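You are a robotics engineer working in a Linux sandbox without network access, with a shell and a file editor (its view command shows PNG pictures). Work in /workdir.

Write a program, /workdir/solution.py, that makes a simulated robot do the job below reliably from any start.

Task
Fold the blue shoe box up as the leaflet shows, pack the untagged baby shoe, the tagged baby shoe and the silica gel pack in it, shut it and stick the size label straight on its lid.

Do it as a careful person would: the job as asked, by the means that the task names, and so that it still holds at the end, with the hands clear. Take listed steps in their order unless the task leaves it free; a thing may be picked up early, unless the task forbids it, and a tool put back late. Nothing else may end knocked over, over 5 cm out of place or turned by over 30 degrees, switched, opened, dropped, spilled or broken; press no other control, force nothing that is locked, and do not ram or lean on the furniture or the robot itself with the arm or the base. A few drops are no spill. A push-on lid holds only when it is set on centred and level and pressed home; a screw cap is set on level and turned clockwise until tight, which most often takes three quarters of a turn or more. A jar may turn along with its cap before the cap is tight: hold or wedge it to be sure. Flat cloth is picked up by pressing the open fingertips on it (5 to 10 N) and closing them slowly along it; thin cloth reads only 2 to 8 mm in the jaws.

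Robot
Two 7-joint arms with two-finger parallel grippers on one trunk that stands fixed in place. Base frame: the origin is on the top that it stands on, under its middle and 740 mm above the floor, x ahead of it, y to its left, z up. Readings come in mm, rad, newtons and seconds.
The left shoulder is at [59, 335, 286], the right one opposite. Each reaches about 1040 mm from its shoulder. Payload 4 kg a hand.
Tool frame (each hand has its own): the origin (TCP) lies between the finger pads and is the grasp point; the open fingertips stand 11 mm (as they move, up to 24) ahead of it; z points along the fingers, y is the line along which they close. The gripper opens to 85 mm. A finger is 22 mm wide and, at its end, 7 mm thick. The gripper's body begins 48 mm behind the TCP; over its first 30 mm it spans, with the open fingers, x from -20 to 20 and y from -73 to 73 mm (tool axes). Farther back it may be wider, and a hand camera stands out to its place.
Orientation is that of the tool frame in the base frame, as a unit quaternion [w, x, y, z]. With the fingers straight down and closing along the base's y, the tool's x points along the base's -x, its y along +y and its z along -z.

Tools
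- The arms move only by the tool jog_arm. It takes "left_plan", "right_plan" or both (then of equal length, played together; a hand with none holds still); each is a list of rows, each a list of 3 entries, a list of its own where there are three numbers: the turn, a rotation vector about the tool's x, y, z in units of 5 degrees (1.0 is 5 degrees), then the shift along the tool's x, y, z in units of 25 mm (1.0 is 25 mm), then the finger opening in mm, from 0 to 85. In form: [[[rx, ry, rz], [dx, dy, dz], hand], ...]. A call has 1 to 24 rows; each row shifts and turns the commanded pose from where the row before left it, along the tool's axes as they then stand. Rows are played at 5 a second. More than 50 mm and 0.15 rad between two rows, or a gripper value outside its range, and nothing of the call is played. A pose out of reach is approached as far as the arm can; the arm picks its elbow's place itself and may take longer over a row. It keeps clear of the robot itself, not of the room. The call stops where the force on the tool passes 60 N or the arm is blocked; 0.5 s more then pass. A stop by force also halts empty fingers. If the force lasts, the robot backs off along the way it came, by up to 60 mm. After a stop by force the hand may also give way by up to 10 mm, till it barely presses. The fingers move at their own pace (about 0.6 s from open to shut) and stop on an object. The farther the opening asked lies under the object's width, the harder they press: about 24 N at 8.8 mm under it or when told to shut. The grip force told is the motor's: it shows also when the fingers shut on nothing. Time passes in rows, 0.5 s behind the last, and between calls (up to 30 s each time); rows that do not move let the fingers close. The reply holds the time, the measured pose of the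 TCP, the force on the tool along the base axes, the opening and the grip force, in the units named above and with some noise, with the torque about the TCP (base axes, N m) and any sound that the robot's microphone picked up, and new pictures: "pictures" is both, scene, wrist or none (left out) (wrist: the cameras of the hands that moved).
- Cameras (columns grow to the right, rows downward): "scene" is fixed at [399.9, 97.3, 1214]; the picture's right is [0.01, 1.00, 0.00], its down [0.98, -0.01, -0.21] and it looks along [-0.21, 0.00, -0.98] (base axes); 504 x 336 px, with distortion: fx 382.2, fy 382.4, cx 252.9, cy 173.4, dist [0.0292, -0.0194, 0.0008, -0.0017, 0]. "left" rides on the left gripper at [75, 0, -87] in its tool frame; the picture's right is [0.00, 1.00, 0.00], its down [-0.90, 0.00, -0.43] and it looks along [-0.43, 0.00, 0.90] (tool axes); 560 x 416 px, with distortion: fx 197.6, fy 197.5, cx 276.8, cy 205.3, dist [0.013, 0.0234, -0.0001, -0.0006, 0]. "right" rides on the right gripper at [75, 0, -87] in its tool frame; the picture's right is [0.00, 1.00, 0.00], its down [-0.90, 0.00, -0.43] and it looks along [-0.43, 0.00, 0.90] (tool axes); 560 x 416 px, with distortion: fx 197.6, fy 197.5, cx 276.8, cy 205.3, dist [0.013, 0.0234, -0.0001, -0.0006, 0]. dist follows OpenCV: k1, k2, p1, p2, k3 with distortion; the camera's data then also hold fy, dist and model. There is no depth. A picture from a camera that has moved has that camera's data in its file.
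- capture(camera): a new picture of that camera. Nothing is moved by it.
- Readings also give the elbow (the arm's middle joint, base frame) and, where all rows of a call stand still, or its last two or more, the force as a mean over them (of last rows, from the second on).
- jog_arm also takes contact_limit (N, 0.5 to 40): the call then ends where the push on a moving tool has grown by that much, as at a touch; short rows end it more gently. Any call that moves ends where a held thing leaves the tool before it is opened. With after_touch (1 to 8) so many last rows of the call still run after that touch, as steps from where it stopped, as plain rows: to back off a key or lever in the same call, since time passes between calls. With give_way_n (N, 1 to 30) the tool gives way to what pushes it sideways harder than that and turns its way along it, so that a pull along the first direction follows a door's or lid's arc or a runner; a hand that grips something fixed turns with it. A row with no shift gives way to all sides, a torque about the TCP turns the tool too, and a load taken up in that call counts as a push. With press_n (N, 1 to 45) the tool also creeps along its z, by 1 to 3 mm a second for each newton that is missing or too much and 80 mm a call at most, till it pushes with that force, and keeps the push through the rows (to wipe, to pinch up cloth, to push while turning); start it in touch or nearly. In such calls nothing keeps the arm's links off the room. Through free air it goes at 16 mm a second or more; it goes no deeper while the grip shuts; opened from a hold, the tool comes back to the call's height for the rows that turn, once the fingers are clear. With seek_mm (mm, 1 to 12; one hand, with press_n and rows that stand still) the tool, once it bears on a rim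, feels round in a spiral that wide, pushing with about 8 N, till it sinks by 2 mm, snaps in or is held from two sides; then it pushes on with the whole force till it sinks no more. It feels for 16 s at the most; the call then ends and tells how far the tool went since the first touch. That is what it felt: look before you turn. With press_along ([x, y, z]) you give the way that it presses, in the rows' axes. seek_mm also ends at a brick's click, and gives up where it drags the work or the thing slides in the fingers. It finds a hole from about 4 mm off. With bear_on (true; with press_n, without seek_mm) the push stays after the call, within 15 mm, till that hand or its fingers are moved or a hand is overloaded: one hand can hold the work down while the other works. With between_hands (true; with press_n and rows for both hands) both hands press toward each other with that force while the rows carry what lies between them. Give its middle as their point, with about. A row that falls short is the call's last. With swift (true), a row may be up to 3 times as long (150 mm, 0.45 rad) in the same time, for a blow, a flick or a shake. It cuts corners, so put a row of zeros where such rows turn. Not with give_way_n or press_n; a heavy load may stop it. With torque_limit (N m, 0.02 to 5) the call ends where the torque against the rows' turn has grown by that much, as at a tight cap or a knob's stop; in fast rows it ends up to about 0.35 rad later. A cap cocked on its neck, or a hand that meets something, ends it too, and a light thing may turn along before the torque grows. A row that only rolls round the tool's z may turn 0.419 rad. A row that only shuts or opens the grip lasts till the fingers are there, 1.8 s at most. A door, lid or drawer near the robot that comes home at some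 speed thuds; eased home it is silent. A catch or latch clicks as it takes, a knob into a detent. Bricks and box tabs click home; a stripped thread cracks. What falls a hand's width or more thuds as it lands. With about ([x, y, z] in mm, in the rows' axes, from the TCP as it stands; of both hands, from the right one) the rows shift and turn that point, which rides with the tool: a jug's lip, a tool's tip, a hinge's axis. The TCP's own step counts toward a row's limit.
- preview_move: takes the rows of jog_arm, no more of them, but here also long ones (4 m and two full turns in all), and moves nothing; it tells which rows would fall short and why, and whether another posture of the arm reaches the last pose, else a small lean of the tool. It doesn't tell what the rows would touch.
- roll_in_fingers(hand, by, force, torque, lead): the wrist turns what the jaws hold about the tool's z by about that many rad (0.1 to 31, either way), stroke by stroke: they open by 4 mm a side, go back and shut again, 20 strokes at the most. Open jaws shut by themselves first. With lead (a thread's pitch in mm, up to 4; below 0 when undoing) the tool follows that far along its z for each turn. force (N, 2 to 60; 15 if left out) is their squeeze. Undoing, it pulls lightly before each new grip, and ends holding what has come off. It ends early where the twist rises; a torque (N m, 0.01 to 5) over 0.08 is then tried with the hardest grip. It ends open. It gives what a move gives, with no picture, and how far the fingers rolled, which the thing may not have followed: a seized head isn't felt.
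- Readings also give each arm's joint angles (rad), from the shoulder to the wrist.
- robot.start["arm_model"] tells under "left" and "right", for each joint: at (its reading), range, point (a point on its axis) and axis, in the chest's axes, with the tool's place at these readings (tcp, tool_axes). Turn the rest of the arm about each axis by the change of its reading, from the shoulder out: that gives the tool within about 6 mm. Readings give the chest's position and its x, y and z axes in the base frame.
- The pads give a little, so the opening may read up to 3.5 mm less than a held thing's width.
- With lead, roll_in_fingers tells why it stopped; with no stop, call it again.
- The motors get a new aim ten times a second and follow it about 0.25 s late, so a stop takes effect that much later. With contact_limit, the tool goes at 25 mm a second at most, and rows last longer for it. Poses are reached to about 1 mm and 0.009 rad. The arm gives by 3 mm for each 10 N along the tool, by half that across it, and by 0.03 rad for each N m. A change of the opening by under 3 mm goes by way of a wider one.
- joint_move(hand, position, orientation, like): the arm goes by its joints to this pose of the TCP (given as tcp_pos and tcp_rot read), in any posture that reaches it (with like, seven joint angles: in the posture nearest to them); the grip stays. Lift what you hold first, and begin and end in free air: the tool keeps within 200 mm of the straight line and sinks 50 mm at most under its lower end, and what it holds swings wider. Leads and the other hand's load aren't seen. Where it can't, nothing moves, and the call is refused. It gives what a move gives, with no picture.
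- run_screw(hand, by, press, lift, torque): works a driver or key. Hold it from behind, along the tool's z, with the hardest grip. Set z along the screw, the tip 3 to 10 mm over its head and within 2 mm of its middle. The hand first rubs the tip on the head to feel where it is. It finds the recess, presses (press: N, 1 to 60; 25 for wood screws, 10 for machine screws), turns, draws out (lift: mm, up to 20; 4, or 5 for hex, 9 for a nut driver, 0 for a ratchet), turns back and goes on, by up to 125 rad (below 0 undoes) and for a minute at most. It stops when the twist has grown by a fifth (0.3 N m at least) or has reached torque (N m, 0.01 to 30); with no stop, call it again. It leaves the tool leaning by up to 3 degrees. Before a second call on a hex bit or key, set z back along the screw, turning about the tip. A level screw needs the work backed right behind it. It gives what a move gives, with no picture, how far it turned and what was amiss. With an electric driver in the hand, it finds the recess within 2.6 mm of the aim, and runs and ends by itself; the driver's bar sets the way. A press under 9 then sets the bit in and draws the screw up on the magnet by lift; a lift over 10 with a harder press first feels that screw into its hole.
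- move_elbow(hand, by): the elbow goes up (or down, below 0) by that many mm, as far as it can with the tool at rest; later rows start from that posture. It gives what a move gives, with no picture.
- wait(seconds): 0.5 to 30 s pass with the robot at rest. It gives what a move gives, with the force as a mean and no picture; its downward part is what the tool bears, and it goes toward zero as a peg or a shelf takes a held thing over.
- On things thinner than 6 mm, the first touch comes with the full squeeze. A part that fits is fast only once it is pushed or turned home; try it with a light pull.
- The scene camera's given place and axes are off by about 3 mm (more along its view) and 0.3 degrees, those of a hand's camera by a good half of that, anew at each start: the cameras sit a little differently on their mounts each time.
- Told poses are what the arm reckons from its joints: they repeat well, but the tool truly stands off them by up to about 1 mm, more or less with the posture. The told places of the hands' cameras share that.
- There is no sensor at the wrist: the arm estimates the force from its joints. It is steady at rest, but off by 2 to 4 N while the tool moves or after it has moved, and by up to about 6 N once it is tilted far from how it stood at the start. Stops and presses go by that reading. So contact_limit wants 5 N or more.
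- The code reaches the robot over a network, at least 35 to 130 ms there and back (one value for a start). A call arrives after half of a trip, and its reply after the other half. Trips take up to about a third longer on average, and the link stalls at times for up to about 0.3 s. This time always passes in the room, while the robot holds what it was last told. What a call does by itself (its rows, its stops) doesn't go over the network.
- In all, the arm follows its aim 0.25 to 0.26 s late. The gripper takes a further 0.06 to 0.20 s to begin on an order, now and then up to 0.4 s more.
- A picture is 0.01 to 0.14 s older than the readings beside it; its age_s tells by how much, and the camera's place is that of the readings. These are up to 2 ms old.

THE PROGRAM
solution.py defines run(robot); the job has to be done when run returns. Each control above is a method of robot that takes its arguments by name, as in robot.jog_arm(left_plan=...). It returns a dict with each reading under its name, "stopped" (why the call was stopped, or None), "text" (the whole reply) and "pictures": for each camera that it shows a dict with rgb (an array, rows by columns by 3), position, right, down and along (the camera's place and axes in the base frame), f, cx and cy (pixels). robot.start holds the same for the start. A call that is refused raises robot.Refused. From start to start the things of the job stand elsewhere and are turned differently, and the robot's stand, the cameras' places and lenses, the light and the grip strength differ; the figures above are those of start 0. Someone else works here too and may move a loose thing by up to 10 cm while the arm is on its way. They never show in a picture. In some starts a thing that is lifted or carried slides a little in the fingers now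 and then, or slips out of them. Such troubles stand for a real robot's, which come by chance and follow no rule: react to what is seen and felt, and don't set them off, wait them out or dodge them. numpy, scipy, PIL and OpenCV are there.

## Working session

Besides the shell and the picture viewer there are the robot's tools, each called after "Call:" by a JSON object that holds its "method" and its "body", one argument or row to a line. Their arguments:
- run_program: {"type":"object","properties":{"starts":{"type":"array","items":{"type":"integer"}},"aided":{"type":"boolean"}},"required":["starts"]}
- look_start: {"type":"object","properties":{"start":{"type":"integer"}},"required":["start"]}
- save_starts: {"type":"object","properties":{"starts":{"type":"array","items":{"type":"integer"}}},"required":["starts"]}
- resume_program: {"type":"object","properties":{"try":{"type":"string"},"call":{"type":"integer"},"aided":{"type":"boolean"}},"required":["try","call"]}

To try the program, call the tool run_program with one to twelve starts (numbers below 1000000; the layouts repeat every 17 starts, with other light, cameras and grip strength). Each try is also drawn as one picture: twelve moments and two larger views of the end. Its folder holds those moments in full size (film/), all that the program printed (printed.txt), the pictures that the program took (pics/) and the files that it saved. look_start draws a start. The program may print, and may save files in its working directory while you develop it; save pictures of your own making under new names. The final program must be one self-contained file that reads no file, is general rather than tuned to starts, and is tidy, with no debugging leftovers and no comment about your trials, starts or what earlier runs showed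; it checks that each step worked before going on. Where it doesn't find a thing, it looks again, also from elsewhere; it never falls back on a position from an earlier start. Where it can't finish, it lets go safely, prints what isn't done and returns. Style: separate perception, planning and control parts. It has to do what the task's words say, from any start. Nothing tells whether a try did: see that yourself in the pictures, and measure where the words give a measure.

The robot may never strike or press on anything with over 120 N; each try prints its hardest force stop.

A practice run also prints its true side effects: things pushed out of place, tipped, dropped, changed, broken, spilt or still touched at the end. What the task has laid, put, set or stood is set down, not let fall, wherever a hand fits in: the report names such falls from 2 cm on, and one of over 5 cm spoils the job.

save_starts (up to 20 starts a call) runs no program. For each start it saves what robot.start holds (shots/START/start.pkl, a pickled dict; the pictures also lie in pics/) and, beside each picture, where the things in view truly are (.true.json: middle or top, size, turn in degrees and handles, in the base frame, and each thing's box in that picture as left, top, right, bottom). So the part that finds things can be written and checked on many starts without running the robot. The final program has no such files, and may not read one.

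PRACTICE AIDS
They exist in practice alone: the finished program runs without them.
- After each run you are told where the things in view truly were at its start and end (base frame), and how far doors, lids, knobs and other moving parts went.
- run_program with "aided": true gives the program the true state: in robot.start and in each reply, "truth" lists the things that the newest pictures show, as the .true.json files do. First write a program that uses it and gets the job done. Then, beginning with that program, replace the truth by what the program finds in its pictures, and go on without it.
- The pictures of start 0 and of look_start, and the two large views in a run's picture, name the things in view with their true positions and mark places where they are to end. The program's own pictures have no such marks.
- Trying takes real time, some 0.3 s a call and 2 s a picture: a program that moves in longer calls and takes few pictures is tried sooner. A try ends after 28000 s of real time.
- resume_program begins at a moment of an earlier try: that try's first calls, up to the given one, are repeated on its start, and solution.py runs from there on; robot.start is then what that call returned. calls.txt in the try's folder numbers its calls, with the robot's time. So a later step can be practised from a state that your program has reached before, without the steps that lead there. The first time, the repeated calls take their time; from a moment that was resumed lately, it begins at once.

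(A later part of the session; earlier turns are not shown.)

Call:
{"method": "run_program", "body": {
  "starts": [10,4],
  "aided": true
}}

```text
start 10: the program ran to its end; ended at 13 s after 9 calls; force stops 0; side effects: none; picture: runs/010_start10/film.png
truly, at the start (base frame, mm): blue shoe box middle [258.0, -279.0, 2.0], turned 71.0 degrees; untagged baby shoe middle [18.0, -518.0, 31.0], turned 124.0 degrees; blue shoe box inside top [254.0, -277.0, 3.0], turned 71.0 degrees; tagged baby shoe middle [225.0, -663.0, 31.0], turned 25.0 degrees; silica gel pack middle [392.0, -486.0, 13.0], turned 136.0 degrees; size label middle [167.0, 49.0, 75.0], turned 102.0 degrees; blue shoe box right inner wall middle [333.0, -64.0, 2.0], turned to 0.0 degrees (shut 90.0, open 0.0); blue shoe box right wall top middle [320.0, -102.0, 2.0], turned to 0.0 degrees (shut 90.0, open 0.0); blue shoe box right outer wall middle [307.0, -141.0, 2.0], turned to -0.0 degrees (shut 90.0, open 0.0); blue shoe box right front ear middle [400.0, -185.0, 2.0], turned to -0.0 degrees (shut 90.0, open 0.0); blue shoe box right back ear middle [206.0, -117.0, 2.0], turned to 0.0 degrees (shut 90.0, open 0.0); label feeder middle [131.0, 41.0, 38.0], turned 102.0 degrees; shoe strap middle [222.0, -657.0, 46.0], turned to -0.0 degrees (shut 0.0, open 110.0); baby shoe tag middle [214.0, -639.0, 52.0], turned to 0.0 degrees (shut -10.0, open 30.0); blue shoe box left front ear middle [310.0, -440.0, 2.0], turned to -0.0 degrees (shut 90.0, open 0.0); blue shoe box right lid wing middle [104.0, -92.0, 2.0], turned to 0.0 degrees (shut 90.0, open 0.0)
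truly, at the end (base frame, mm): blue shoe box middle [243.0, -275.0, 2.0], turned 70.0 degrees; untagged baby shoe middle [18.0, -518.0, 31.0], turned 124.0 degrees; blue shoe box inside top [239.0, -274.0, 3.0], turned 70.0 degrees; tagged baby shoe middle [225.0, -663.0, 31.0], turned 25.0 degrees; silica gel pack middle [392.0, -486.0, 13.0], turned 136.0 degrees; size label middle [167.0, 49.0, 75.0], turned 102.0 degrees; blue shoe box back wall middle [145.0, -240.0, 2.0], turned to -0.0 degrees (shut 90.0, open 0.0); blue shoe box front wall middle [341.0, -310.0, 2.0], turned to 0.1 degrees (shut 90.0, open 0.0); blue shoe box right outer wall middle [292.0, -138.0, 2.0], turned to 0.0 degrees (shut 90.0, open 0.0); blue shoe box left outer wall middle [194.0, -413.0, 2.0], turned to 0.0 degrees (shut 90.0, open 0.0); blue shoe box right back ear middle [192.0, -113.0, 2.0], turned to 0.1 degrees (shut 90.0, open 0.0); blue shoe box left back ear middle [101.0, -368.0, 2.0], turned to 0.0 degrees (shut 90.0, open 0.0); blue shoe box right front ear middle [386.0, -183.0, 2.0], turned to 0.0 degrees (shut 90.0, open 0.0); blue shoe box left front ear middle [294.0, -437.0, 2.0], turned to 0.0 degrees (shut 90.0, open 0.0); blue shoe box right wall top middle [306.0, -99.0, 2.0], turned to 0.0 degrees (shut 90.0, open 0.0); blue shoe box left wall top middle [180.0, -451.0, 2.0], turned to 0.0 degrees (shut 90.0, open 0.0)
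truly, parts that move: blue shoe box right inner wall turns from 90 (shut) to 0 (open) degrees: 0 at the start, 0 to 0 on the way, 0 at the end; blue shoe box right wall top turns from 90 (shut) to 0 (open) degrees: 0 at the start, 0 to 0 on the way, 0 at the end; blue shoe box right outer wall turns from 90 (shut) to 0 (open) degrees: -0 at the start, -0 to -0 on the way, 0 at the end; blue shoe box right front ear turns from 90 (shut) to 0 (open) degrees: -0 at the start, -0 to -0 on the way, 0 at the end; blue shoe box right back ear turns from 90 (shut) to 0 (open) degrees: 0 at the start, 0 to 0.1 on the way, 0.1 at the end; shoe strap turns from 0 (shut) to 110 (open) degrees: -0 at the start, -0 to -0 on the way, -0 at the end; baby shoe tag turns from -10 (shut) to 30 (open) degrees: 0 at the start, 0 to 0 on the way, 0 at the end; blue shoe box left front ear turns from 90 (shut) to 0 (open) degrees: -0 at the start, -0 to -0 on the way, 0 at the end

start 4: the program ran to its end; ended at 16 s after 9 calls; force stops 0; side effects: none; picture: runs/010_start4/film.png
truly, at the start (base frame, mm): blue shoe box middle [291.0, 38.0, 2.0], turned 112.0 degrees; untagged baby shoe middle [218.0, -415.0, 31.0], turned -36.0 degrees; blue shoe box inside top [287.0, 37.0, 3.0], turned 112.0 degrees; tagged baby shoe middle [217.0, -276.0, 31.0], turned 77.0 degrees; silica gel pack middle [75.0, -224.0, 13.0], turned 137.0 degrees; size label middle [256.0, 393.0, 75.0], turned 90.0 degrees; blue shoe box front wall middle [387.0, 78.0, 2.0], turned to 0.0 degrees (shut 90.0, open 0.0); blue shoe box left front ear middle [437.0, -48.0, 2.0], turned to -0.0 degrees (shut 90.0, open 0.0); shoe strap middle [222.0, -410.0, 46.0], turned to -0.0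 degrees (shut 0.0, open 110.0); blue shoe box left inner wall middle [376.0, -172.0, 2.0], turned to 0.0 degrees (shut 90.0, open 0.0); shoe strap middle [210.0, -274.0, 46.0], turned to -0.0 degrees (shut 0.0, open 110.0); baby shoe tag middle [192.0, -270.0, 52.0], turned to -0.0 degrees (shut -10.0, open 30.0); blue shoe box left wall top middle [361.0, -135.0, 2.0], turned to 0.0 degrees (shut 90.0, open 0.0); blue shoe box right front ear middle [335.0, 202.0, 2.0], turned to -0.0 degrees (shut 90.0, open 0.0); blue shoe box left outer wall middle [346.0, -97.0, 2.0], turned to -0.0 degrees (shut 90.0, open 0.0); blue shoe box left back ear middle [247.0, -125.0, 2.0], turned to 0.0 degrees (shut 90.0, open 0.0)
truly, at the end (base frame, mm): blue shoe box middle [275.0, 35.0, 2.0], turned 112.0 degrees; blue shoe box inside top [271.0, 33.0, 3.0], turned 112.0 degrees; tagged baby shoe middle [217.0, -276.0, 31.0], turned 77.0 degrees; silica gel pack middle [75.0, -224.0, 13.0], turned 137.0 degrees; size label middle [256.0, 393.0, 75.0], turned 90.0 degrees; blue shoe box back wall middle [178.0, -4.0, 2.0], turned to 0.0 degrees (shut 90.0, open 0.0); blue shoe box front wall middle [371.0, 74.0, 2.0], turned to 0.1 degrees (shut 90.0, open 0.0); blue shoe box left outer wall middle [330.0, -100.0, 2.0], turned to -0.0 degrees (shut 90.0, open 0.0); blue shoe box right outer wall middle [220.0, 170.0, 2.0], turned to 0.0 degrees (shut 90.0, open 0.0); blue shoe box left back ear middle [231.0, -129.0, 2.0], turned to 0.0 degrees (shut 90.0, open 0.0); blue shoe box right back ear middle [129.0, 121.0, 2.0], turned to 0.2 degrees (shut 90.0, open 0.0); blue shoe box left front ear middle [421.0, -51.0, 2.0], turned to 0.0 degrees (shut 90.0, open 0.0); blue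 shoe box right front ear middle [319.0, 199.0, 2.0], turned to 0.0 degrees (shut 90.0, open 0.0); blue shoe box left wall top middle [345.0, -138.0, 2.0], turned to 0.0 degrees (shut 90.0, open 0.0); blue shoe box right wall top middle [204.0, 208.0, 2.0], turned to -0.0 degrees (shut 90.0, open 0.0); blue shoe box lid middle [84.0, -43.0, 2.0], turned to -0.0 degrees (shut 90.0, open 0.0)
truly, parts that move: blue shoe box front wall turns from 90 (shut) to 0 (open) degrees: 0 at the start, 0 to 0.1 on the way, 0.1 at the end; blue shoe box left front ear turns from 90 (shut) to 0 (open) degrees: -0 at the start, -0 to -0 on the way, 0 at the end; shoe strap turns from 0 (shut) to 110 (open) degrees: -0 at the start, -0 to -0 on the way, -0 at the end; blue shoe box left inner wall turns from 90 (shut) to 0 (open) degrees: 0 at the start, 0 to 0 on the way, 0 at the end; shoe strap turns from 0 (shut) to 110 (open) degrees: -0 at the start, -0 to -0 on the way, -0 at the end; baby shoe tag turns from -10 (shut) to 30 (open) degrees: -0 at the start, -0 to -0 on the way, -0 at the end; blue shoe box left wall top turns from 90 (shut) to 0 (open) degrees: 0 at the start, 0 to 0 on the way, 0 at the end; blue shoe box right front ear turns from 90 (shut) to 0 (open) degrees: -0 at the start, -0 to -0 on the way, 0 at the end
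```

```bash
cd /workdir; for d in $(ls -d runs/* | tail -2); do echo $d; cat $d/log.txt; done
```

```text
runs/010_start10
1 right at [ 429.4 -559.3  339.9] err [-0.6  0.7 -0.1] F [ 0.8  1.2 -0.8] w 85.1
2 left at [ 258.6 -280.1   35.3] err [ 0.6 -1.1  0.3] F [1.8 0.5 0.1] w 0.0
3 left at [ 257.8 -279.8   26.8] err [-0.2 -0.8  6.8] F [ 0.5  4.2 10.9] w 0.0
4 left at [ 265.4 -284.4   26.8] err [-2.1 -2.1  6.8] F [-2.9  2.6 10.1] w 0.0
   ANG 4 {} [262.0, -281.0, 2.0] 71.0 0 unseen []
5 left at [ 283.9 -291.    26.7] err [-2.5 -2.2  6.7] F [-3.5  1.1 10.3] w 0.0
   ANG 5 {} [273.0, -285.0, 2.0] 71.0 0 unseen []
6 left at [ 312.4 -301.1   27. ] err [-2.3 -2.6  7. ] F [-2.9  1.5 10.2] w 0.0
   ANG 6 {} [290.0, -291.0, 2.0] 71.0 0 unseen []
7 left at [ 290.2 -291.1   26.9] err [ 3.8 -2.3  6.9] F [ 3.2 -0.2  8.1] w 0.0
   ANG 7 {} [278.0, -286.0, 2.0] 71.0 0 unseen []
8 left at [ 233.2 -271.9   26.8] err [ 3.6 -2.7  6.8] F [ 3.3 -0.6  8.9] w 0.0
   ANG 8 {} [244.0, -276.0, 2.0] 70.0 0 unseen []
9 left at [ 229.9 -269.2  149.9] err [ 0.3  0.  -0.1] F [-0.2  0.6 -0.5] w 0.0
   ANG 9 {} [243.0, -275.0, 2.0] 70.0 0 unseen []
[ 258. -279.    0.] 71.00000000000001
runs/010_start4
1 left at [431.6 559.4 340.3] err [ 1.6 -0.6  0.3] F [ 0.4 -1.6 -0.4] w 85.3
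2 right at [289.4  38.   34.3] err [-1.6  0.  -0.7] F [ 1.8  0.8 -1.3] w 0.0
3 right at [290.5  37.8  26.6] err [-0.5 -0.2  6.6] F [ 0.2 -2.4 14.8] w 0.0
4 right at [297.1  41.8  26.8] err [-3.2  0.1  6.8] F [-4.1 -2.9 14.1] w 0.0
   ANG 4 {} [294.0, 41.0, 2.0] 112.0 0 unseen []
5 right at [315.9  49.9  26.7] err [-2.9  0.7  6.7] F [-3.6 -3.3 14.3] w 0.0
   ANG 5 {} [305.0, 46.0, 2.0] 112.0 0 unseen []
6 right at [344.2  61.2  26.6] err [-2.4  0.7  6.6] F [-4.9 -2.4 12. ] w 0.0
   ANG 6 {} [323.0, 53.0, 2.0] 112.0 0 unseen []
7 right at [321.7  51.7  26.6] err [2.9 2.5 6.6] F [ 5.   1.5 11.2] w 0.0
   ANG 7 {} [310.0, 48.0, 2.0] 112.0 0 unseen []
8 right at [265.9  29.8  26.6] err [2.7 3.  6.6] F [ 5.6  1.5 14. ] w 0.0
   ANG 8 {} [275.0, 35.0, 2.0] 112.0 0 unseen []
9 right at [262.7  26.8 150. ] err [-0.5  0.   0. ] F [ 0.1  0.  -1.4] w 0.0
   ANG 9 {} [275.0, 35.0, 2.0] 112.0 0 unseen []
[291.  38.   0.] 112.0
```

```bash
cd /workdir; cat > src/ylib.py <<'E'
import numpy as np, time, json, math
from scipy.spatial.transform import Rotation as Rot
np.set_printoptions(precision=1,suppress=True,linewidth=200)
def qR(q): return Rot.from_quat([q[1],q[2],q[3],q[0]]).as_matrix()
rx=lambda a:Rot.from_euler('x',a,degrees=True).as_matrix()
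ry=lambda a:Rot.from_euler('y',a,degrees=True).as_matrix()
rz=lambda a:Rot.from_euler('z',a,degrees=True).as_matrix()
D=np.diag([-1.,1,-1])
V=lambda *a:np.array(a,float)
sin=lambda a:math.sin(math.radians(a)); cos=lambda a:math.cos(math.radians(a))
SH={'left':V(59,335,286),'right':V(59,-335,286)}
def down(az): return rz(az+180)@D
def lean(az,a): return Rot.from_rotvec(math.radians(a)*V(-sin(az),cos(az),0)).as_matrix()
def ahead(w): return 11.2+0.963*(math.sqrt(56.7**2-(w/2-5.5)**2)-43)
def wrap(a): return (a+180)%360-180
def split(R):
    z=-R[:,2]; ax=np.cross([0,0,1],z); n=np.linalg.norm(ax)
    t=ax/n*math.atan2(n,z[2]) if n>1e-9 else V(0,0,0)
    x=Rot.from_rotvec(-t).apply(R[:,0]); return t,math.degrees(math.atan2(x[1],x[0]))
def rho(h,p,R):
    w=p-309.5*R[:,2]-SH[h]; a=math.degrees(math.atan2(w[1],w[0])); return wrap(split(R)[1]-a),a
def interp(h,p,R,p1,R1,step,n=1,ang=0.14):
    t0,_=split(R); t1,_=split(R1); r0,a0=rho(h,p,R); r1,a1=rho(h,p1,R1)
    y0=a0+r0; y1=a0+wrap(a1-a0)+r1
    if abs(wrap(y1-y0))<30: y1=y0+wrap(y1-y0)
    tot=np.linalg.norm(t1-t0+V(0,0,math.radians(y1-y0)))
    n=max(n,int(np.ceil(max(np.linalg.norm(p1-p)/step,tot*1.03/ang))))
    return [(p+(p1-p)*k,Rot.from_rotvec(t0+(t1-t0)*k).as_matrix()@down(y0+(y1-y0)*k)) for k in np.arange(1,n+1)/n]
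class X:
    def __init__(s,robot):
        s.r=robot; s.st=robot.start; s.cmd={h:s.meas(h) for h in('left','right')}
        s.w={h:min(85,s.st[h+'_width']) if s.st[h+'_width']>2 and s.st[h+'_gripper_force']<5 else 0 for h in s.cmd}
        s.T={}; s.note(s.st); s.log=open('log.txt','w'); s.n=0; s.o=V(0,0,0); s.B=np.eye(3)
    def p(s,*a): print(*a,file=s.log,flush=True)
    def note(s,r):
        if r.get('truth'):
            for t in r['truth']: s.T[t['name'].replace('blue shoe box ','')]=dict(t)
            s.seen=[t['name'].replace('blue shoe box ','') for t in r['truth']]
    def meas(s,h): return np.array(s.st[h+'_tcp_pos'],float),qR(s.st[h+'_tcp_rot'])
    def F(s,h): return np.array(s.st[h+'_ft_force'])
    def frame(s,o=None,yaw=None):
        if o is None: t=s.T['blue shoe box']; o=t['centre']; yaw=t['yaw']
        s.o=V(o[0],o[1],0); s.B=rz(yaw); s.yaw=yaw
    def wp(s,p,R,w=None,side=0,tip=True,step=45,n=1):
        "box-frame waypoint; side: which pad face (tool y sign) is the point; tip: at the fingertip's level"
        return dict(p=V(*p),R=R,w=w,side=side,tip=tip,step=step,n=n)
    def rows(s,h,pts):
        out=[];p,R=s.cmd[h]
        for k in pts:
            w0=s.w[h]
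            if k['w'] is not None: s.w[h]=k['w']
            w=s.w[h]; R1=s.B@k['R']; p1=s.o+s.B@k['p']-R1@V(0,k['side']*w/2,ahead(w) if k['tip'] else 0)
            ps=interp(h,p,R,p1,R1,k['step'],k['n'])
            for i,(q,Q) in enumerate(ps):
                out.append([list(map(float,Rot.from_matrix(R.T@Q).as_rotvec()/math.radians(5))),list(map(float,R.T@(q-p)/25)),float(w0+(w-w0)*(i+1)/len(ps) if k.get('ramp') else w)]); p,R=q,Q
        s.cmd[h]=(p,R); return out
    def go(s,plans,pic=None,quiet=False,**kw):
        plans={h:s.rows(h,v) for h,v in plans.items()}
        n=max(len(v) for v in plans.values())
        for h in plans: plans[h]=plans[h]+[[[0,0,0],[0,0,0],float(s.w[h])]]*(n-len(plans[h]))
        for i in range(0,n,24):
            k={h+'_plan':v[i:i+24] for h,v in plans.items()}
            if pic and i+24>=n: k['pictures']=pic
            s.st=s.r.jog_arm(**k,**kw); s.n+=1; s.note(s.st)
            extra=[l for l in s.st['text'].split('\n') if not l.startswith(('left_','right_','chest','time_s','left joints','right joints'))]
            if extra: s.p('   !',s.n,extra)
            if s.st['stopped'] or 'out of reach' in s.st['text']:
                for h in plans: s.cmd[h]=s.meas(h)
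                if not kw: s.cap('scene'); raise RuntimeError('stop')
                break
        if not quiet: s.p(s.n,'t%.0f'%s.st['time_s'],*['%s err %s F %s w %.1f'%(h[0],s.B.T@(s.meas(h)[0]-s.cmd[h][0]),s.B.T@s.F(h),s.st[h+'_width']) for h in plans])
        if pic: s.angles()
        return s.st
    def wait(s,t): s.st=s.r.wait(seconds=t); s.n+=1
    def cap(s,c):
        r=s.r.capture(camera=c); s.n+=1; s.note(r); s.angles(); return r
    def angles(s):
        b=s.T.get('blue shoe box',{})
        ab=lambda k:''.join(w[0] for w in k.split())
        s.p('   ANG',s.n,' '.join('%s=%.0f'%(ab(k),s.T[k]['now']) for k in s.seen if 'now' in s.T[k] and 'shoe' not in k),'box' if 'blue shoe box' in s.seen else 'old',b.get('centre'),b.get('yaw'),b.get('tilt',''))
E
cat > src/y1.py <<'E'
def front(x,A,Bh,s):
    "s: side (sign of u) of the hand Bh that takes the front wall"
    wp=x.wp; RA=down(-90); RB=down(90-90*s); side=1 if RB[1,1]<0 else -1   # pad on the -v side
    L=lambda a:lean(-90,a)@RB; ub=55*s
    x.go({A:[wp((-60*s,10,150),RA,0),wp((-60*s,10,15),RA)],Bh:[wp((ub,-150,150),L(7),40,side),wp((ub,-150,15),L(7),40,side)]},pic='wrist')
    x.go({A:[wp((-60*s,10,-3),RA,step=6)],Bh:[wp((ub,-150,0),L(7),40,side,step=6)]})
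    x.go({Bh:[wp((ub,-137,0),L(7),40,side,step=5)]})
    arc=[wp((ub,-66.5-70.5*cos(t),70.5*sin(t)),L(7),40,side) for t in (4,10,18,28,38)]
    x.go({Bh:arc},pic='scene')
    x.go({Bh:[wp((ub,-80,40),RB,40,side,step=15),wp((ub,-66.5,60),RB,40,tip=False,n=1),wp((ub,-66.5,60),RB,0,tip=False,n=3)]},pic='both')
def flip(x,A,Bh,s,drag=110,top=138,hold=8):
    wp=x.wp; RA=down(-90); RB=down(90-90*s); ub=55*s
    x.go({A:[wp((-60*s,10,60),RA),wp((-130*s,220-drag,60),RA)]})
    v0=66.5-drag
    def at(t,v0=v0,**k):
        psi=max(0,(t-60))*0.4
        return wp((ub,v0-133*cos(t)+58.5*sin(psi),1.5+133*sin(t)+58.5*cos(psi)),lean(90,psi)@RB,tip=False,**k)
    x.go({Bh:[at(0,step=25)]},pic='scene')
    x.go({A:[wp((-130*s,220-drag,12),RA),wp((-130*s,220-drag,-3),RA,step=6)]})
    x.go({Bh:[at(t) for t in range(10,91,10)]},pic='scene')
    x.go({Bh:[at(t) for t in np.linspace(98,top,6)]},pic='both')
    x.wait(hold)
    x.go({Bh:[at(t) for t in np.linspace(top-10,82,5)]},pic='scene')
    x.go({A:[wp((-130*s,220-drag,30),RA),wp((-260*s,220-drag,130),RA),wp((-300*s,0,200),RA)]})
    x.go({Bh:[at(t,v0+(drag-30)*(1-t/82)**2) for t in np.linspace(72,0,9)]},pic='both')
def run(robot):
    x=X(robot); x.frame()
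    front(x,'right','left',1)
    flip(x,'right','left',1)
E
cat src/ylib.py src/y1.py > solution.py
```

```text
(no output)
```

Call:
{"method": "run_program", "body": {
  "starts": [16],
  "aided": true
}}

```text
start 16: the program crashed; ended at 29 s after 12 calls; force stops 0; side effects: shoebox left back ear is still touched; picture: runs/011_start16/film.png
truly, at the start (base frame, mm): blue shoe box middle [276.0, 90.0, 2.0], turned 88.0 degrees; untagged baby shoe middle [356.0, -306.0, 31.0], turned -113.0 degrees; blue shoe box inside top [272.0, 90.0, 3.0], turned 88.0 degrees; tagged baby shoe middle [11.0, -168.0, 31.0], turned 103.0 degrees; silica gel pack middle [157.0, -242.0, 13.0], turned 171.0 degrees; size label middle [327.0, 458.0, 75.0], turned 124.0 degrees; shoe strap middle [363.0, -309.0, 46.0], turned to -0.0 degrees (shut 0.0, open 110.0); blue shoe box front wall middle [380.0, 87.0, 2.0], turned to 0.0 degrees (shut 90.0, open 0.0); blue shoe box right front ear middle [382.0, 222.0, 2.0], turned to -0.0 degrees (shut 90.0, open 0.0); blue shoe box left front ear middle [375.0, -48.0, 2.0], turned to -0.0 degrees (shut 90.0, open 0.0); blue shoe box right outer wall middle [280.0, 236.0, 2.0], turned to -0.0 degrees (shut 90.0, open 0.0); blue shoe box left inner wall middle [270.0, -137.0, 2.0], turned to 0.0 degrees (shut 90.0, open 0.0); blue shoe box right wall top middle [281.0, 277.0, 2.0], turned to 0.0 degrees (shut 90.0, open 0.0); blue shoe box left wall top middle [271.0, -97.0, 2.0], turned to 0.0 degrees (shut 90.0, open 0.0); blue shoe box right inner wall middle [282.0, 317.0, 2.0], turned to 0.0 degrees (shut 90.0, open 0.0); blue shoe box left outer wall middle [272.0, -56.0, 2.0], turned to -0.0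 degrees (shut 90.0, open 0.0)
truly, at the end (base frame, mm): blue shoe box middle [275.0, 91.0, 2.0], turned 89.0 degrees; untagged baby shoe middle [356.0, -306.0, 31.0], turned -113.0 degrees; blue shoe box inside top [271.0, 91.0, 3.0], turned 89.0 degrees; tagged baby shoe middle [11.0, -168.0, 31.0], turned 103.0 degrees; silica gel pack middle [157.0, -242.0, 13.0], turned 171.0 degrees; size label middle [327.0, 458.0, 75.0], turned 124.0 degrees; blue shoe box left back ear middle [170.0, -43.0, 2.0], turned to -0.0 degrees (shut 90.0, open 0.0); blue shoe box left lid wing middle [66.0, -31.0, 2.0], turned to 0.0 degrees (shut 90.0, open 0.0); blue shoe box left outer wall middle [272.0, -55.0, 2.0], turned to 0.0 degrees (shut 90.0, open 0.0); blue shoe box left wall top middle [272.0, -96.0, 2.0], turned to -0.0 degrees (shut 90.0, open 0.0); blue shoe box back wall middle [170.0, 92.0, 2.0], turned to -0.0 degrees (shut 90.0, open 0.0); blue shoe box left inner wall middle [271.0, -136.0, 2.0], turned to -0.0 degrees (shut 90.0, open 0.0); blue shoe box lid middle [68.0, 94.0, 2.0], turned to 0.0 degrees (shut 90.0, open 0.0); blue shoe box right back ear middle [174.0, 228.0, 2.0], turned to 0.0 degrees (shut 90.0, open 0.0); blue shoe box right outer wall middle [277.0, 237.0, 2.0], turned to 0.0 degrees (shut 90.0, open 0.0); shoe strap middle [4.0, -170.0, 46.0], turned to -0.0 degrees (shut 0.0, open 110.0)
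truly, parts that move: shoe strap turns from 0 (shut) to 110 (open) degrees: -0 at the start, -0 to -0 on the way, -0 at the end; blue shoe box front wall turns from 90 (shut) to 0 (open) degrees: 0 at the start, 0 to 0.2 on the way, 0.2 at the end; blue shoe box right front ear turns from 90 (shut) to 0 (open) degrees: -0 at the start, -0 to -0 on the way, 0 at the end; blue shoe box left front ear turns from 90 (shut) to 0 (open) degrees: -0 at the start, -0 to -0 on the way, 0 at the end; blue shoe box right outer wall turns from 90 (shut) to 0 (open) degrees: -0 at the start, -0 to -0 on the way, 0 at the end; blue shoe box left inner wall turns from 90 (shut) to 0 (open) degrees: 0 at the start, 0 to 0 on the way, -0 at the end; blue shoe box right wall top turns from 90 (shut) to 0 (open) degrees: 0 at the start, 0 to 0 on the way, -0 at the end; blue shoe box left wall top turns from 90 (shut) to 0 (open) degrees: 0 at the start, 0 to 0 on the way, -0 at the end
Traceback (most recent call last):
  File "solution.py", line 109, in run
    flip(x,'right','left',1)
    ~~~~^^^^^^^^^^^^^^^^^^^^
  File "solution.py", line 101, in flip
    x.go({Bh:[at(t) for t in np.linspace(98,top,6)]},pic='both')
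    ~~~~^^^^^^^^^^^^^^^^^^^^^^^^^^^^^^^^^^^^^^^^^^^^^^^^^^^^^^^^
  File "solution.py", line 69, in go
    if not kw: s.cap('scene'); raise RuntimeError('stop')
                               ^^^^^^^^^^^^^^^^^^^^^^^^^^
RuntimeError: stop
```

```bash
cd /workdir; for d in $(ls -d runs/* | tail -1); do echo $d; cat $d/log.txt; ls $d/pics | grep png | tr '\n' ' '; done
```

```text
runs/011_start16
2 t9 r err [-0.1 -0.4  0.6] F [0.7 2.3 0.3] w 0.0 l err [ 1.   0.6 -0.6] F [-0.7  1.   0.5] w 40.4
   ANG 2 fw=0 rfe=-0 low=-0 bw=-0 lbe=0 lwt=0 lfe=-0 row=-0 liw=0 rwt=0 box [276.0, 90.0, 2.0] 88.0 0
3 t10 r err [-0.6  0.2  5.9] F [-2.2  3.1 13.8] w 0.0 l err [ 0.4 -0.1  0.8] F [-0.8  1.4  3.8] w 40.4
4 t11 l err [ 0.7 -3.1  0.8] F [ 0.2 -4.1  1.2] w 41.2
5 t13 l err [ 0.5  0.8 -0.5] F [ 0.3  0.4 -0.6] w 40.4
   ANG 5 fw=0 low=0 rfe=0 bw=0 lbe=0 lwt=-0 lfe=0 row=0 liw=-0 rwt=-0 box [275.0, 91.0, 2.0] 89.0 0
6 t16 l err [ 0.8  0.9 -0.3] F [-2.1  0.8 -1.4] w 0.0
   ANG 6 fw=0 low=0 rfe=0 bw=0 lbe=0 row=0 lwt=-0 lfe=0 rwt=-0 liw=-0 box [275.0, 91.0, 2.0] 89.0 0
7 t17 r err [0.1 0.1 0.4] F [0.6 0.1 1.1] w 0.0
8 t19 l err [ 1.   0.1 -0.4] F [-1.9  0.6  0.4] w 0.0
   ANG 8 lbe=0 fw=0 rfe=0 llw=0 low=0 lwt=-0 bw=0 liw=-0 l=-0 lfe=0 box [275.0, 91.0, 2.0] 89.0 0
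9 t20 r err [ 0.4 -0.7  5.6] F [-0.6 -0.4 14.9] w 0.0
10 t23 l err [-0.1 -0.2 -0.1] F [-0.9  0.5 -0.2] w 0.0
   ANG 10 lbe=-0 llw=0 low=0 lwt=-0 bw=-0 liw=-0 l=0 fw=0 row=0 box [275.0, 91.0, 2.0] 89.0 0
   ! 11 ['left hand out of reach, approached as far as the arm can: row 5 (row 5: joint 4, 7 at its end (1 is at the shoulder); short by 7.0 mm and 0.017 rad)']
   ANG 12 lbe=-0 llw=0 low=0 lwt=-0 bw=-0 liw=-0 l=0 rbe=0 row=0 box [275.0, 91.0, 2.0] 89.0 0
000_left.png 000_right.png 000_scene.png 003_left.png 003_right.png 007_scene.png 008_left.png 008_scene.png 010_scene.png 012_scene.png 013_left.png 013_scene.png 014_scene.png 
```

```bash
cd /workdir; cat > src/y2.py <<'E'
def run(robot):
    x=X(robot); x.frame([276,90],88); wp=x.wp
    RB=down(0); side=1 if RB[1,1]<0 else -1; L=lambda a:lean(-90,a)@RB; ub=55; x.w['left']=40; h='left'
    for v in (-146,-143,-141,-139,-137,-135,-133):
        x.p('v',v); x.go({h:[wp((ub,v,0.5),L(7),40,side,step=5)]})
    x.cap('left')
    for z in (1.5,2.5,3.5,5,7,10):
        x.p('z',z); x.go({h:[wp((ub,-133+z*z/140,z),L(7),40,side,step=5)]})
    x.cap('left')
E
cat src/ylib.py src/y2.py > solution.py
```

```text
(no output)
```

Call:
{"method": "resume_program", "body": {
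  "try": "011_start16",
  "call": 3,
  "aided": true
}}

```text
start 16: the program ran to its end; ended at 20 s after 15 calls; force stops 0; side effects: shoebox is still touched; shoebox front is still touched; picture: runs/012_start16/film.png
truly, at the start (base frame, mm): blue shoe box middle [276.0, 90.0, 2.0], turned 88.0 degrees; untagged baby shoe middle [356.0, -306.0, 31.0], turned -113.0 degrees; blue shoe box inside top [272.0, 90.0, 3.0], turned 88.0 degrees; tagged baby shoe middle [11.0, -168.0, 31.0], turned 103.0 degrees; silica gel pack middle [157.0, -242.0, 13.0], turned 171.0 degrees; size label middle [327.0, 458.0, 75.0], turned 124.0 degrees; shoe strap middle [363.0, -309.0, 46.0], turned to -0.0 degrees (shut 0.0, open 110.0); blue shoe box front wall middle [380.0, 87.0, 2.0], turned to 0.0 degrees (shut 90.0, open 0.0); blue shoe box right front ear middle [382.0, 222.0, 2.0], turned to -0.0 degrees (shut 90.0, open 0.0); blue shoe box left front ear middle [375.0, -48.0, 2.0], turned to -0.0 degrees (shut 90.0, open 0.0); blue shoe box right outer wall middle [280.0, 236.0, 2.0], turned to -0.0 degrees (shut 90.0, open 0.0); blue shoe box left inner wall middle [270.0, -137.0, 2.0], turned to 0.0 degrees (shut 90.0, open 0.0); blue shoe box right wall top middle [281.0, 277.0, 2.0], turned to 0.0 degrees (shut 90.0, open 0.0); blue shoe box left wall top middle [271.0, -97.0, 2.0], turned to 0.0 degrees (shut 90.0, open 0.0); blue shoe box right inner wall middle [282.0, 317.0, 2.0], turned to 0.0 degrees (shut 90.0, open 0.0); blue shoe box left outer wall middle [272.0, -56.0, 2.0], turned to -0.0 degrees (shut 90.0, open 0.0)
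truly, at the end (base frame, mm): blue shoe box middle [272.0, 90.0, 2.0], turned 90.0 degrees; untagged baby shoe middle [356.0, -306.0, 31.0], turned -113.0 degrees; blue shoe box inside top [268.0, 90.0, 3.0], turned 90.0 degrees; tagged baby shoe middle [11.0, -168.0, 31.0], turned 103.0 degrees; silica gel pack middle [157.0, -242.0, 13.0], turned 171.0 degrees; size label middle [327.0, 458.0, 75.0], turned 124.0 degrees; blue shoe box front wall middle [376.0, 90.0, 5.0], turned to 6.0 degrees (shut 90.0, open 0.0); blue shoe box right front ear middle [376.0, 225.0, 5.0], turned to 0.0 degrees (shut 90.0, open 0.0); blue shoe box left outer wall middle [271.0, -56.0, 2.0], turned to 0.0 degrees (shut 90.0, open 0.0); blue shoe box back wall middle [168.0, 91.0, 2.0], turned to 0.0 degrees (shut 90.0, open 0.0); blue shoe box left back ear middle [169.0, -44.0, 2.0], turned to 0.0 degrees (shut 90.0, open 0.0); blue shoe box left wall top middle [271.0, -96.0, 2.0], turned to -0.0 degrees (shut 90.0, open 0.0); blue shoe box left front ear middle [374.0, -46.0, 5.0], turned to 0.0 degrees (shut 90.0, open 0.0); blue shoe box right outer wall middle [274.0, 236.0, 2.0], turned to 0.0 degrees (shut 90.0, open 0.0); blue shoe box left inner wall middle [270.0, -137.0, 2.0], turned to -0.0 degrees (shut 90.0, open 0.0); blue shoe box lid middle [66.0, 92.0, 2.0], turned to 0.0 degrees (shut 90.0, open 0.0)
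truly, parts that move: shoe strap turns from 0 (shut) to 110 (open) degrees: -0 at the start, -0 to -0 on the way, -0 at the end; blue shoe box front wall turns from 90 (shut) to 0 (open) degrees: 0 at the start, 0 to 6 on the way, 6 at the end; blue shoe box right front ear turns from 90 (shut) to 0 (open) degrees: -0 at the start, -0 to -0 on the way, 0 at the end; blue shoe box left front ear turns from 90 (shut) to 0 (open) degrees: -0 at the start, -0 to -0 on the way, 0 at the end; blue shoe box right outer wall turns from 90 (shut) to 0 (open) degrees: -0 at the start, -0 to -0 on the way, 0 at the end; blue shoe box left inner wall turns from 90 (shut) to 0 (open) degrees: 0 at the start, 0 to 0 on the way, -0 at the end; blue shoe box right wall top turns from 90 (shut) to 0 (open) degrees: 0 at the start, 0 to 0 on the way, -0 at the end; blue shoe box left wall top turns from 90 (shut) to 0 (open) degrees: 0 at the start, 0 to 0 on the way, -0 at the end
```

```bash
cd /workdir; for d in $(ls -d runs/* | tail -1); do echo $d; cat $d/log.txt | paste - - ; ls $d/pics | grep png | tr '\n' ' '; done
```

```text
runs/012_start16
v -146	1 t11 l err [ 0.2 -2.   0.3] F [-0.6 -1.8  4.4] w 40.8
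v -143	2 t11 l err [-0.3 -1.6  0.3] F [-0.2 -2.3  4. ] w 40.8
v -141	3 t12 l err [-0.4 -1.9  0.5] F [ 1.  -1.9  5. ] w 40.8
v -139	4 t13 l err [-0.1 -1.9  0.4] F [-0.  -2.   4.7] w 40.8
v -137	5 t14 l err [-0.2 -3.6  0.3] F [-0.4 -4.3  4.4] w 41.2
v -135	6 t14 l err [ 0.7 -4.3  0.3] F [ 0.1 -5.2  0.6] w 41.2
v -133	7 t15 l err [ 1.3 -5.3 -0. ] F [ 1.7 -7.1  1.3] w 41.2
   ANG 8 fw=0 rfe=0 low=0 bw=0 lbe=0 lwt=-0 lfe=0 row=0 liw=-0 rwt=-0 box [274.0, 90.0, 2.0] 89.0 0	z 1.5
9 t16 l err [ 1.6 -4.1 -0.4] F [ 3.1 -5.9  0.1] w 41.2	z 2.5
10 t17 l err [ 1.6 -4.  -1.4] F [ 3.3 -5.7  0.3] w 41.2	z 3.5
11 t18 l err [ 1.6 -3.7 -1.6] F [ 3.7 -6.4 -1. ] w 41.2	z 5
12 t18 l err [ 1.6 -3.6 -1.1] F [ 1.8 -6.6 -0.7] w 41.2	z 7
13 t19 l err [ 1.5 -3.2 -1.1] F [ 1.3 -6.4 -0.4] w 41.2	z 10
14 t20 l err [ 1.7 -2.9 -0.8] F [ 2.1 -5.4 -1.2] w 41.2	   ANG 15 fw=6 rfe=0 low=0 bw=0 lbe=0 lwt=-0 lfe=0 row=0 liw=-0 rwt=-0 box [272.0, 90.0, 2.0] 90.0 0
013_left.png 021_left.png 
```

```bash
cd /workdir; python - <<'E'
s=open('src/y1.py').read()
s=s.replace("wp((-60*s,10,150),RA,0),wp((-60*s,10,15),RA)","wp((20*s,100,150),RA,0),wp((20*s,100,15),RA)").replace("wp((-60*s,10,-3),RA,step=6)","wp((20*s,100,-5),RA,step=6)").replace("wp((-60*s,10,60),RA)","wp((20*s,100,40),RA)")
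s=s.replace("RA=down(-90)","RA=down(180)")
s=s.replace("wp((ub,-150,0),L(7)","wp((ub,-150,0.5),L(7)").replace("wp((ub,-137,0),L(7)","wp((ub,-134,0.5),L(7)")
s=s.replace("arc=[wp((ub,-66.5-70.5*cos(t),70.5*sin(t)),L(7),40,side) for t in (4,10,18,28,38)]","arc=[wp((ub,-66.5-68*cos(t),68*sin(t)),L(7),40,side) for t in (1.5,3,5,8,13,20,29,40)]")
s=s.replace("psi=max(0,(t-60))*0.4","psi=max(0,(t-60))*0.1").replace(",pic='wrist')",")")
open('src/y1.py','w').write(s)
E
cat src/ylib.py src/y1.py > solution.py
```

```text
(no output)
```

Call:
{"method": "run_program", "body": {
  "starts": [16],
  "aided": true
}}

```text
start 16: the program crashed; ended at 15 s after 7 calls; force stops 1, the hardest at 60 N; side effects: shoebox is still touched; shoebox back is still touched; picture: runs/013_start16/film.png
truly, at the start (base frame, mm): blue shoe box middle [276.0, 90.0, 2.0], turned 88.0 degrees; untagged baby shoe middle [356.0, -306.0, 31.0], turned -113.0 degrees; blue shoe box inside top [272.0, 90.0, 3.0], turned 88.0 degrees; tagged baby shoe middle [11.0, -168.0, 31.0], turned 103.0 degrees; silica gel pack middle [157.0, -242.0, 13.0], turned 171.0 degrees; size label middle [327.0, 458.0, 75.0], turned 124.0 degrees; shoe strap middle [363.0, -309.0, 46.0], turned to -0.0 degrees (shut 0.0, open 110.0); blue shoe box front wall middle [380.0, 87.0, 2.0], turned to 0.0 degrees (shut 90.0, open 0.0); blue shoe box right front ear middle [382.0, 222.0, 2.0], turned to -0.0 degrees (shut 90.0, open 0.0); blue shoe box left front ear middle [375.0, -48.0, 2.0], turned to -0.0 degrees (shut 90.0, open 0.0); blue shoe box right outer wall middle [280.0, 236.0, 2.0], turned to -0.0 degrees (shut 90.0, open 0.0); blue shoe box left inner wall middle [270.0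, -137.0, 2.0], turned to 0.0 degrees (shut 90.0, open 0.0); blue shoe box right wall top middle [281.0, 277.0, 2.0], turned to 0.0 degrees (shut 90.0, open 0.0); blue shoe box left wall top middle [271.0, -97.0, 2.0], turned to 0.0 degrees (shut 90.0, open 0.0); blue shoe box right inner wall middle [282.0, 317.0, 2.0], turned to 0.0 degrees (shut 90.0, open 0.0); blue shoe box left outer wall middle [272.0, -56.0, 2.0], turned to -0.0 degrees (shut 90.0, open 0.0)
truly, at the end (base frame, mm): blue shoe box middle [238.0, 90.0, 2.0], turned 88.0 degrees; untagged baby shoe middle [356.0, -306.0, 31.0], turned -113.0 degrees; blue shoe box inside top [234.0, 90.0, 3.0], turned 88.0 degrees; tagged baby shoe middle [11.0, -168.0, 31.0], turned 103.0 degrees; silica gel pack middle [157.0, -242.0, 13.0], turned 171.0 degrees; size label middle [327.0, 458.0, 75.0], turned 124.0 degrees; blue shoe box back wall middle [134.0, 93.0, 2.0], turned to 0.0 degrees (shut 90.0, open 0.0); blue shoe box front wall middle [341.0, 87.0, 9.0], turned to 11.3 degrees (shut 90.0, open 0.0); blue shoe box right front ear middle [344.0, 222.0, 9.0], turned to 0.0 degrees (shut 90.0, open 0.0); blue shoe box right back ear middle [139.0, 228.0, 2.0], turned to 0.6 degrees (shut 90.0, open 0.0); blue shoe box right outer wall middle [242.0, 236.0, 2.0], turned to 0.7 degrees (shut 90.0, open 0.0); blue shoe box lid middle [31.0, 96.0, 2.0], turned to 0.0 degrees (shut 90.0, open 0.0); blue shoe box left back ear middle [131.0, -42.0, 2.0], turned to 0.3 degrees (shut 90.0, open 0.0); blue shoe box right lid wing middle [34.0, 221.0, 2.0], turned to 0.3 degrees (shut 90.0, open 0.0); blue shoe box right wall top middle [243.0, 276.0, 3.0], turned to 1.3 degrees (shut 90.0, open 0.0);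 blue shoe box left outer wall middle [234.0, -56.0, 2.0], turned to 0.3 degrees (shut 90.0, open 0.0)
truly, parts that move: shoe strap turns from 0 (shut) to 110 (open) degrees: -0 at the start, -0 to -0 on the way, -0 at the end; blue shoe box front wall turns from 90 (shut) to 0 (open) degrees: 0 at the start, 0 to 11.3 on the way, 11.3 at the end; blue shoe box right front ear turns from 90 (shut) to 0 (open) degrees: -0 at the start, -0 to -0 on the way, 0 at the end; blue shoe box left front ear turns from 90 (shut) to 0 (open) degrees: -0 at the start, -0 to -0 on the way, -0 at the end; blue shoe box right outer wall turns from 90 (shut) to 0 (open) degrees: -0 at the start, -0 to 1.3 on the way, 0.7 at the end; blue shoe box left inner wall turns from 90 (shut) to 0 (open) degrees: 0 at the start, 0 to 0 on the way, 0 at the end; blue shoe box right wall top turns from 90 (shut) to 0 (open) degrees: 0 at the start, 0 to 1.3 on the way, 1.3 at the end; blue shoe box left wall top turns from 90 (shut) to 0 (open) degrees: 0 at the start, 0 to 0 on the way, 0 at the end
Traceback (most recent call last):
  File "solution.py", line 108, in run
    front(x,'right','left',1)
    ~~~~~^^^^^^^^^^^^^^^^^^^^
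  File "solution.py", line 90, in front
    x.go({Bh:[wp((ub,-80,40),RB,40,side,step=15),wp((ub,-66.5,60),RB,40,tip=False,n=1),wp((ub,-66.5,60),RB,0,tip=False,n=3)]},pic='both')
    ~~~~^^^^^^^^^^^^^^^^^^^^^^^^^^^^^^^^^^^^^^^^^^^^^^^^^^^^^^^^^^^^^^^^^^^^^^^^^^^^^^^^^^^^^^^^^^^^^^^^^^^^^^^^^^^^^^^^^^^^^^^^^^^^^^^^^
  File "solution.py", line 69, in go
    if not kw: s.cap('scene'); raise RuntimeError('stop')
                               ^^^^^^^^^^^^^^^^^^^^^^^^^^
RuntimeError: stop
```

```bash
cd /workdir; for d in $(ls -d runs/* | tail -1); do echo $d; cat $d/log.txt; ls $d/pics | grep png | tr '\n' ' '; done
```

```text
runs/013_start16
2 t9 r err [ 0.4 -0.1  1.5] F [1.5 1.  0.9] w 0.0 l err [ 1.   1.  -0.7] F [-0.6  0.9  0.2] w 40.4
3 t10 r err [ 0.5 -0.1  7.8] F [-3.2  0.8 16.2] w 0.0 l err [ 0.6 -0.   0.2] F [-1.   1.5  3.4] w 40.4
4 t11 l err [ 0.5 -4.5  0.2] F [ 0.8 -7.4  0.2] w 41.2
5 t14 l err [ 1.2 -7.8  1.9] F [  0.7 -12.1   1.3] w 42.0
   ANG 5 bw=10 fw=9 rfe=0 l=0 rbe=0 rlw=0 row=1 lbe=0 llw=0 rwt=-0 box [268.0, 91.0, 13.0] 89.0 10
   ! 6 ['stops so far: 1, the hardest at 60 N', 'stopped in row 5 (right hand): the force on the tool passed its limit at 60 N (the readings are from after the stop); the commanded pose is now the measured one']
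   ANG 7 bw=0 fw=11 rfe=0 rbe=1 row=1 l=0 lbe=0 rlw=0 rwt=1 low=0 box [238.0, 90.0, 2.0] 88.0 0
000_left.png 000_right.png 000_scene.png 007_scene.png 008_left.png 008_scene.png 009_scene.png 
```

```bash
cd /workdir; python - <<'E'
s=open('src/y1.py').read()
s=s.replace("20*s,100","-10*s,15").replace("RA=down(180); RB=down(90-90*s); side","RA=lean(90+90*s,18)@down(180); RB=down(90-90*s); side").replace("ub=55*s","ub=50*s")
s=s.replace("wp((-10*s,15,-5),RA,step=6)","wp((-10*s,15,-2),RA,step=6)")
s=s.replace("wp((-10*s,15,40),RA)","wp((-30*s,15,40),RA)")
open('src/y1.py','w').write(s)
E
cat src/ylib.py src/y1.py > solution.py
```

```text
(no output)
```

Call:
{"method": "run_program", "body": {
  "starts": [16],
  "aided": true
}}

```text
start 16: the program ran to its end; ended at 41 s after 15 calls; force stops 0; side effects: none; picture: runs/014_start16/film.png
truly, at the start (base frame, mm): blue shoe box middle [276.0, 90.0, 2.0], turned 88.0 degrees; untagged baby shoe middle [356.0, -306.0, 31.0], turned -113.0 degrees; blue shoe box inside top [272.0, 90.0, 3.0], turned 88.0 degrees; tagged baby shoe middle [11.0, -168.0, 31.0], turned 103.0 degrees; silica gel pack middle [157.0, -242.0, 13.0], turned 171.0 degrees; size label middle [327.0, 458.0, 75.0], turned 124.0 degrees; shoe strap middle [363.0, -309.0, 46.0], turned to -0.0 degrees (shut 0.0, open 110.0); blue shoe box front wall middle [380.0, 87.0, 2.0], turned to 0.0 degrees (shut 90.0, open 0.0); blue shoe box right front ear middle [382.0, 222.0, 2.0], turned to -0.0 degrees (shut 90.0, open 0.0); blue shoe box left front ear middle [375.0, -48.0, 2.0], turned to -0.0 degrees (shut 90.0, open 0.0); blue shoe box right outer wall middle [280.0, 236.0, 2.0], turned to -0.0 degrees (shut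 90.0, open 0.0); blue shoe box left inner wall middle [270.0, -137.0, 2.0], turned to 0.0 degrees (shut 90.0, open 0.0); blue shoe box right wall top middle [281.0, 277.0, 2.0], turned to 0.0 degrees (shut 90.0, open 0.0); blue shoe box left wall top middle [271.0, -97.0, 2.0], turned to 0.0 degrees (shut 90.0, open 0.0); blue shoe box right inner wall middle [282.0, 317.0, 2.0], turned to 0.0 degrees (shut 90.0, open 0.0); blue shoe box left outer wall middle [272.0, -56.0, 2.0], turned to -0.0 degrees (shut 90.0, open 0.0)
truly, at the end (base frame, mm): blue shoe box middle [273.0, 89.0, 2.0], turned 89.0 degrees; untagged baby shoe middle [356.0, -306.0, 31.0], turned -113.0 degrees; blue shoe box inside top [269.0, 89.0, 3.0], turned 89.0 degrees; tagged baby shoe middle [11.0, -168.0, 31.0], turned 103.0 degrees; silica gel pack middle [157.0, -242.0, 13.0], turned 171.0 degrees; size label middle [327.0, 458.0, 75.0], turned 124.0 degrees; blue shoe box front wall middle [377.0, 88.0, 4.0], turned to 3.0 degrees (shut 90.0, open 0.0); blue shoe box right front ear middle [378.0, 223.0, 3.0], turned to 0.0 degrees (shut 90.0, open 0.0); blue shoe box right outer wall middle [276.0, 235.0, 2.0], turned to 0.0 degrees (shut 90.0, open 0.0); blue shoe box left front ear middle [374.0, -47.0, 3.0], turned to 0.0 degrees (shut 90.0, open 0.0); blue shoe box right inner wall middle [277.0, 316.0, 2.0], turned to -0.0 degrees (shut 90.0, open 0.0); blue shoe box back wall middle [169.0, 91.0, 2.0], turned to -0.0 degrees (shut 90.0, open 0.0); shoe strap middle [363.0, -309.0, 46.0], turned to -0.0 degrees (shut 0.0, open 110.0); blue shoe box left outer wall middle [271.0, -57.0, 2.0], turned to 0.0 degrees (shut 90.0, open 0.0); blue shoe box right back ear middle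 [173.0, 226.0, 2.0], turned to 0.0 degrees (shut 90.0, open 0.0); blue shoe box left inner wall middle [270.0, -138.0, 2.0], turned to -0.0 degrees (shut 90.0, open 0.0)
truly, parts that move: shoe strap turns from 0 (shut) to 110 (open) degrees: -0 at the start, -0 to -0 on the way, -0 at the end; blue shoe box front wall turns from 90 (shut) to 0 (open) degrees: 0 at the start, 0 to 3 on the way, 3 at the end; blue shoe box right front ear turns from 90 (shut) to 0 (open) degrees: -0 at the start, -0 to -0 on the way, 0 at the end; blue shoe box left front ear turns from 90 (shut) to 0 (open) degrees: -0 at the start, -0 to -0 on the way, 0 at the end; blue shoe box right outer wall turns from 90 (shut) to 0 (open) degrees: -0 at the start, -0 to -0 on the way, 0 at the end; blue shoe box left inner wall turns from 90 (shut) to 0 (open) degrees: 0 at the start, 0 to 0 on the way, -0 at the end; blue shoe box right wall top turns from 90 (shut) to 0 (open) degrees: 0 at the start, 0 to 0 on the way, -0 at the end; blue shoe box left wall top turns from 90 (shut) to 0 (open) degrees: 0 at the start, 0 to 0 on the way, -0 at the end
```

```bash
cd /workdir; for d in $(ls -d runs/* | tail -1); do echo $d; cat $d/log.txt; ls $d/pics | grep png | tr '\n' ' '; done
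```

```text
runs/014_start16
2 t9 r err [ 0.8 -0.2 -0.2] F [-0.1  1.7  2. ] w 0.0 l err [ 0.5  0.6 -0.7] F [-1.   0.7 -0.4] w 40.4
3 t10 r err [ 0.8 -1.6  7.9] F [-3.2  1.  18.4] w 0.0 l err [0.3 0.3 0.4] F [-1.5  1.8  3.8] w 40.4
4 t11 l err [ 1.4 -4.7  0.3] F [ 1.3 -7.7  0.6] w 41.2
5 t14 l err [-0.1  0.4 -0.3] F [-1.2  0.7 -0.6] w 40.4
   ANG 5 fw=3 bw=0 rfe=0 low=0 lbe=0 row=0 lfe=0 lwt=-0 rbe=0 rwt=-0 box [273.0, 91.0, 2.0] 89.0 0
6 t16 l err [ 0.2  0.2 -0.2] F [ 0.1  0.5 -0.2] w 0.0
   ANG 6 fw=3 bw=0 rfe=0 low=0 row=0 lbe=0 rwt=-0 lfe=0 lwt=-0 rbe=0 box [274.0, 91.0, 2.0] 89.0 0
7 t18 r err [ 0.6 -0.3  0.6] F [2.3 0.1 0.7] w 0.0
8 t20 l err [ 0.6 -0.1 -1. ] F [-0.6 -0.   0. ] w 0.0
   ANG 8 lbe=0 fw=3 llw=0 rfe=0 low=0 lwt=-0 bw=0 liw=-0 l=-0 lfe=0 box [273.0, 89.0, 2.0] 89.0 0
9 t22 r err [0.9 0.3 5.6] F [-1.2  2.  17.9] w 0.0
10 t24 l err [ 0.1  0.8 -0.5] F [-1.8 -1.3  0.1] w 0.0
   ANG 10 lbe=-0 llw=0 low=0 lwt=-0 bw=-0 liw=-0 l=0 fw=3 lfe=0 box [273.0, 89.0, 2.0] 89.0 0
11 t26 l err [-0.4  0.8  0. ] F [-0.8 -0.7  0. ] w 0.0
   ANG 11 lbe=-0 llw=0 low=0 lwt=-0 bw=-0 liw=-0 l=0 rbe=0 row=0 box [273.0, 89.0, 2.0] 89.0 0
13 t36 l err [ 0.1 -0.  -0.6] F [-1.8  1.8 -0.2] w 0.0
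   ANG 13 lbe=-0 llw=0 low=0 lwt=-0 bw=-0 liw=-0 l=0 fw=3 rfe=0 box [273.0, 89.0, 2.0] 89.0 0
14 t38 r err [-0.1  0.5 -0.7] F [ 1.6 -0.4  1.2] w 0.0
15 t40 l err [ 0.3  1.  -0.9] F [-1.2  0.7  0.7] w 0.0
   ANG 15 fw=3 rfe=0 row=0 lfe=0 riw=-0 bw=-0 low=0 rbe=0 liw=-0 box [273.0, 89.0, 2.0] 89.0 0
000_left.png 000_right.png 000_scene.png 007_scene.png 008_left.png 008_scene.png 010_scene.png 012_scene.png 013_left.png 013_scene.png 016_scene.png 018_left.png 018_scene.png 
```

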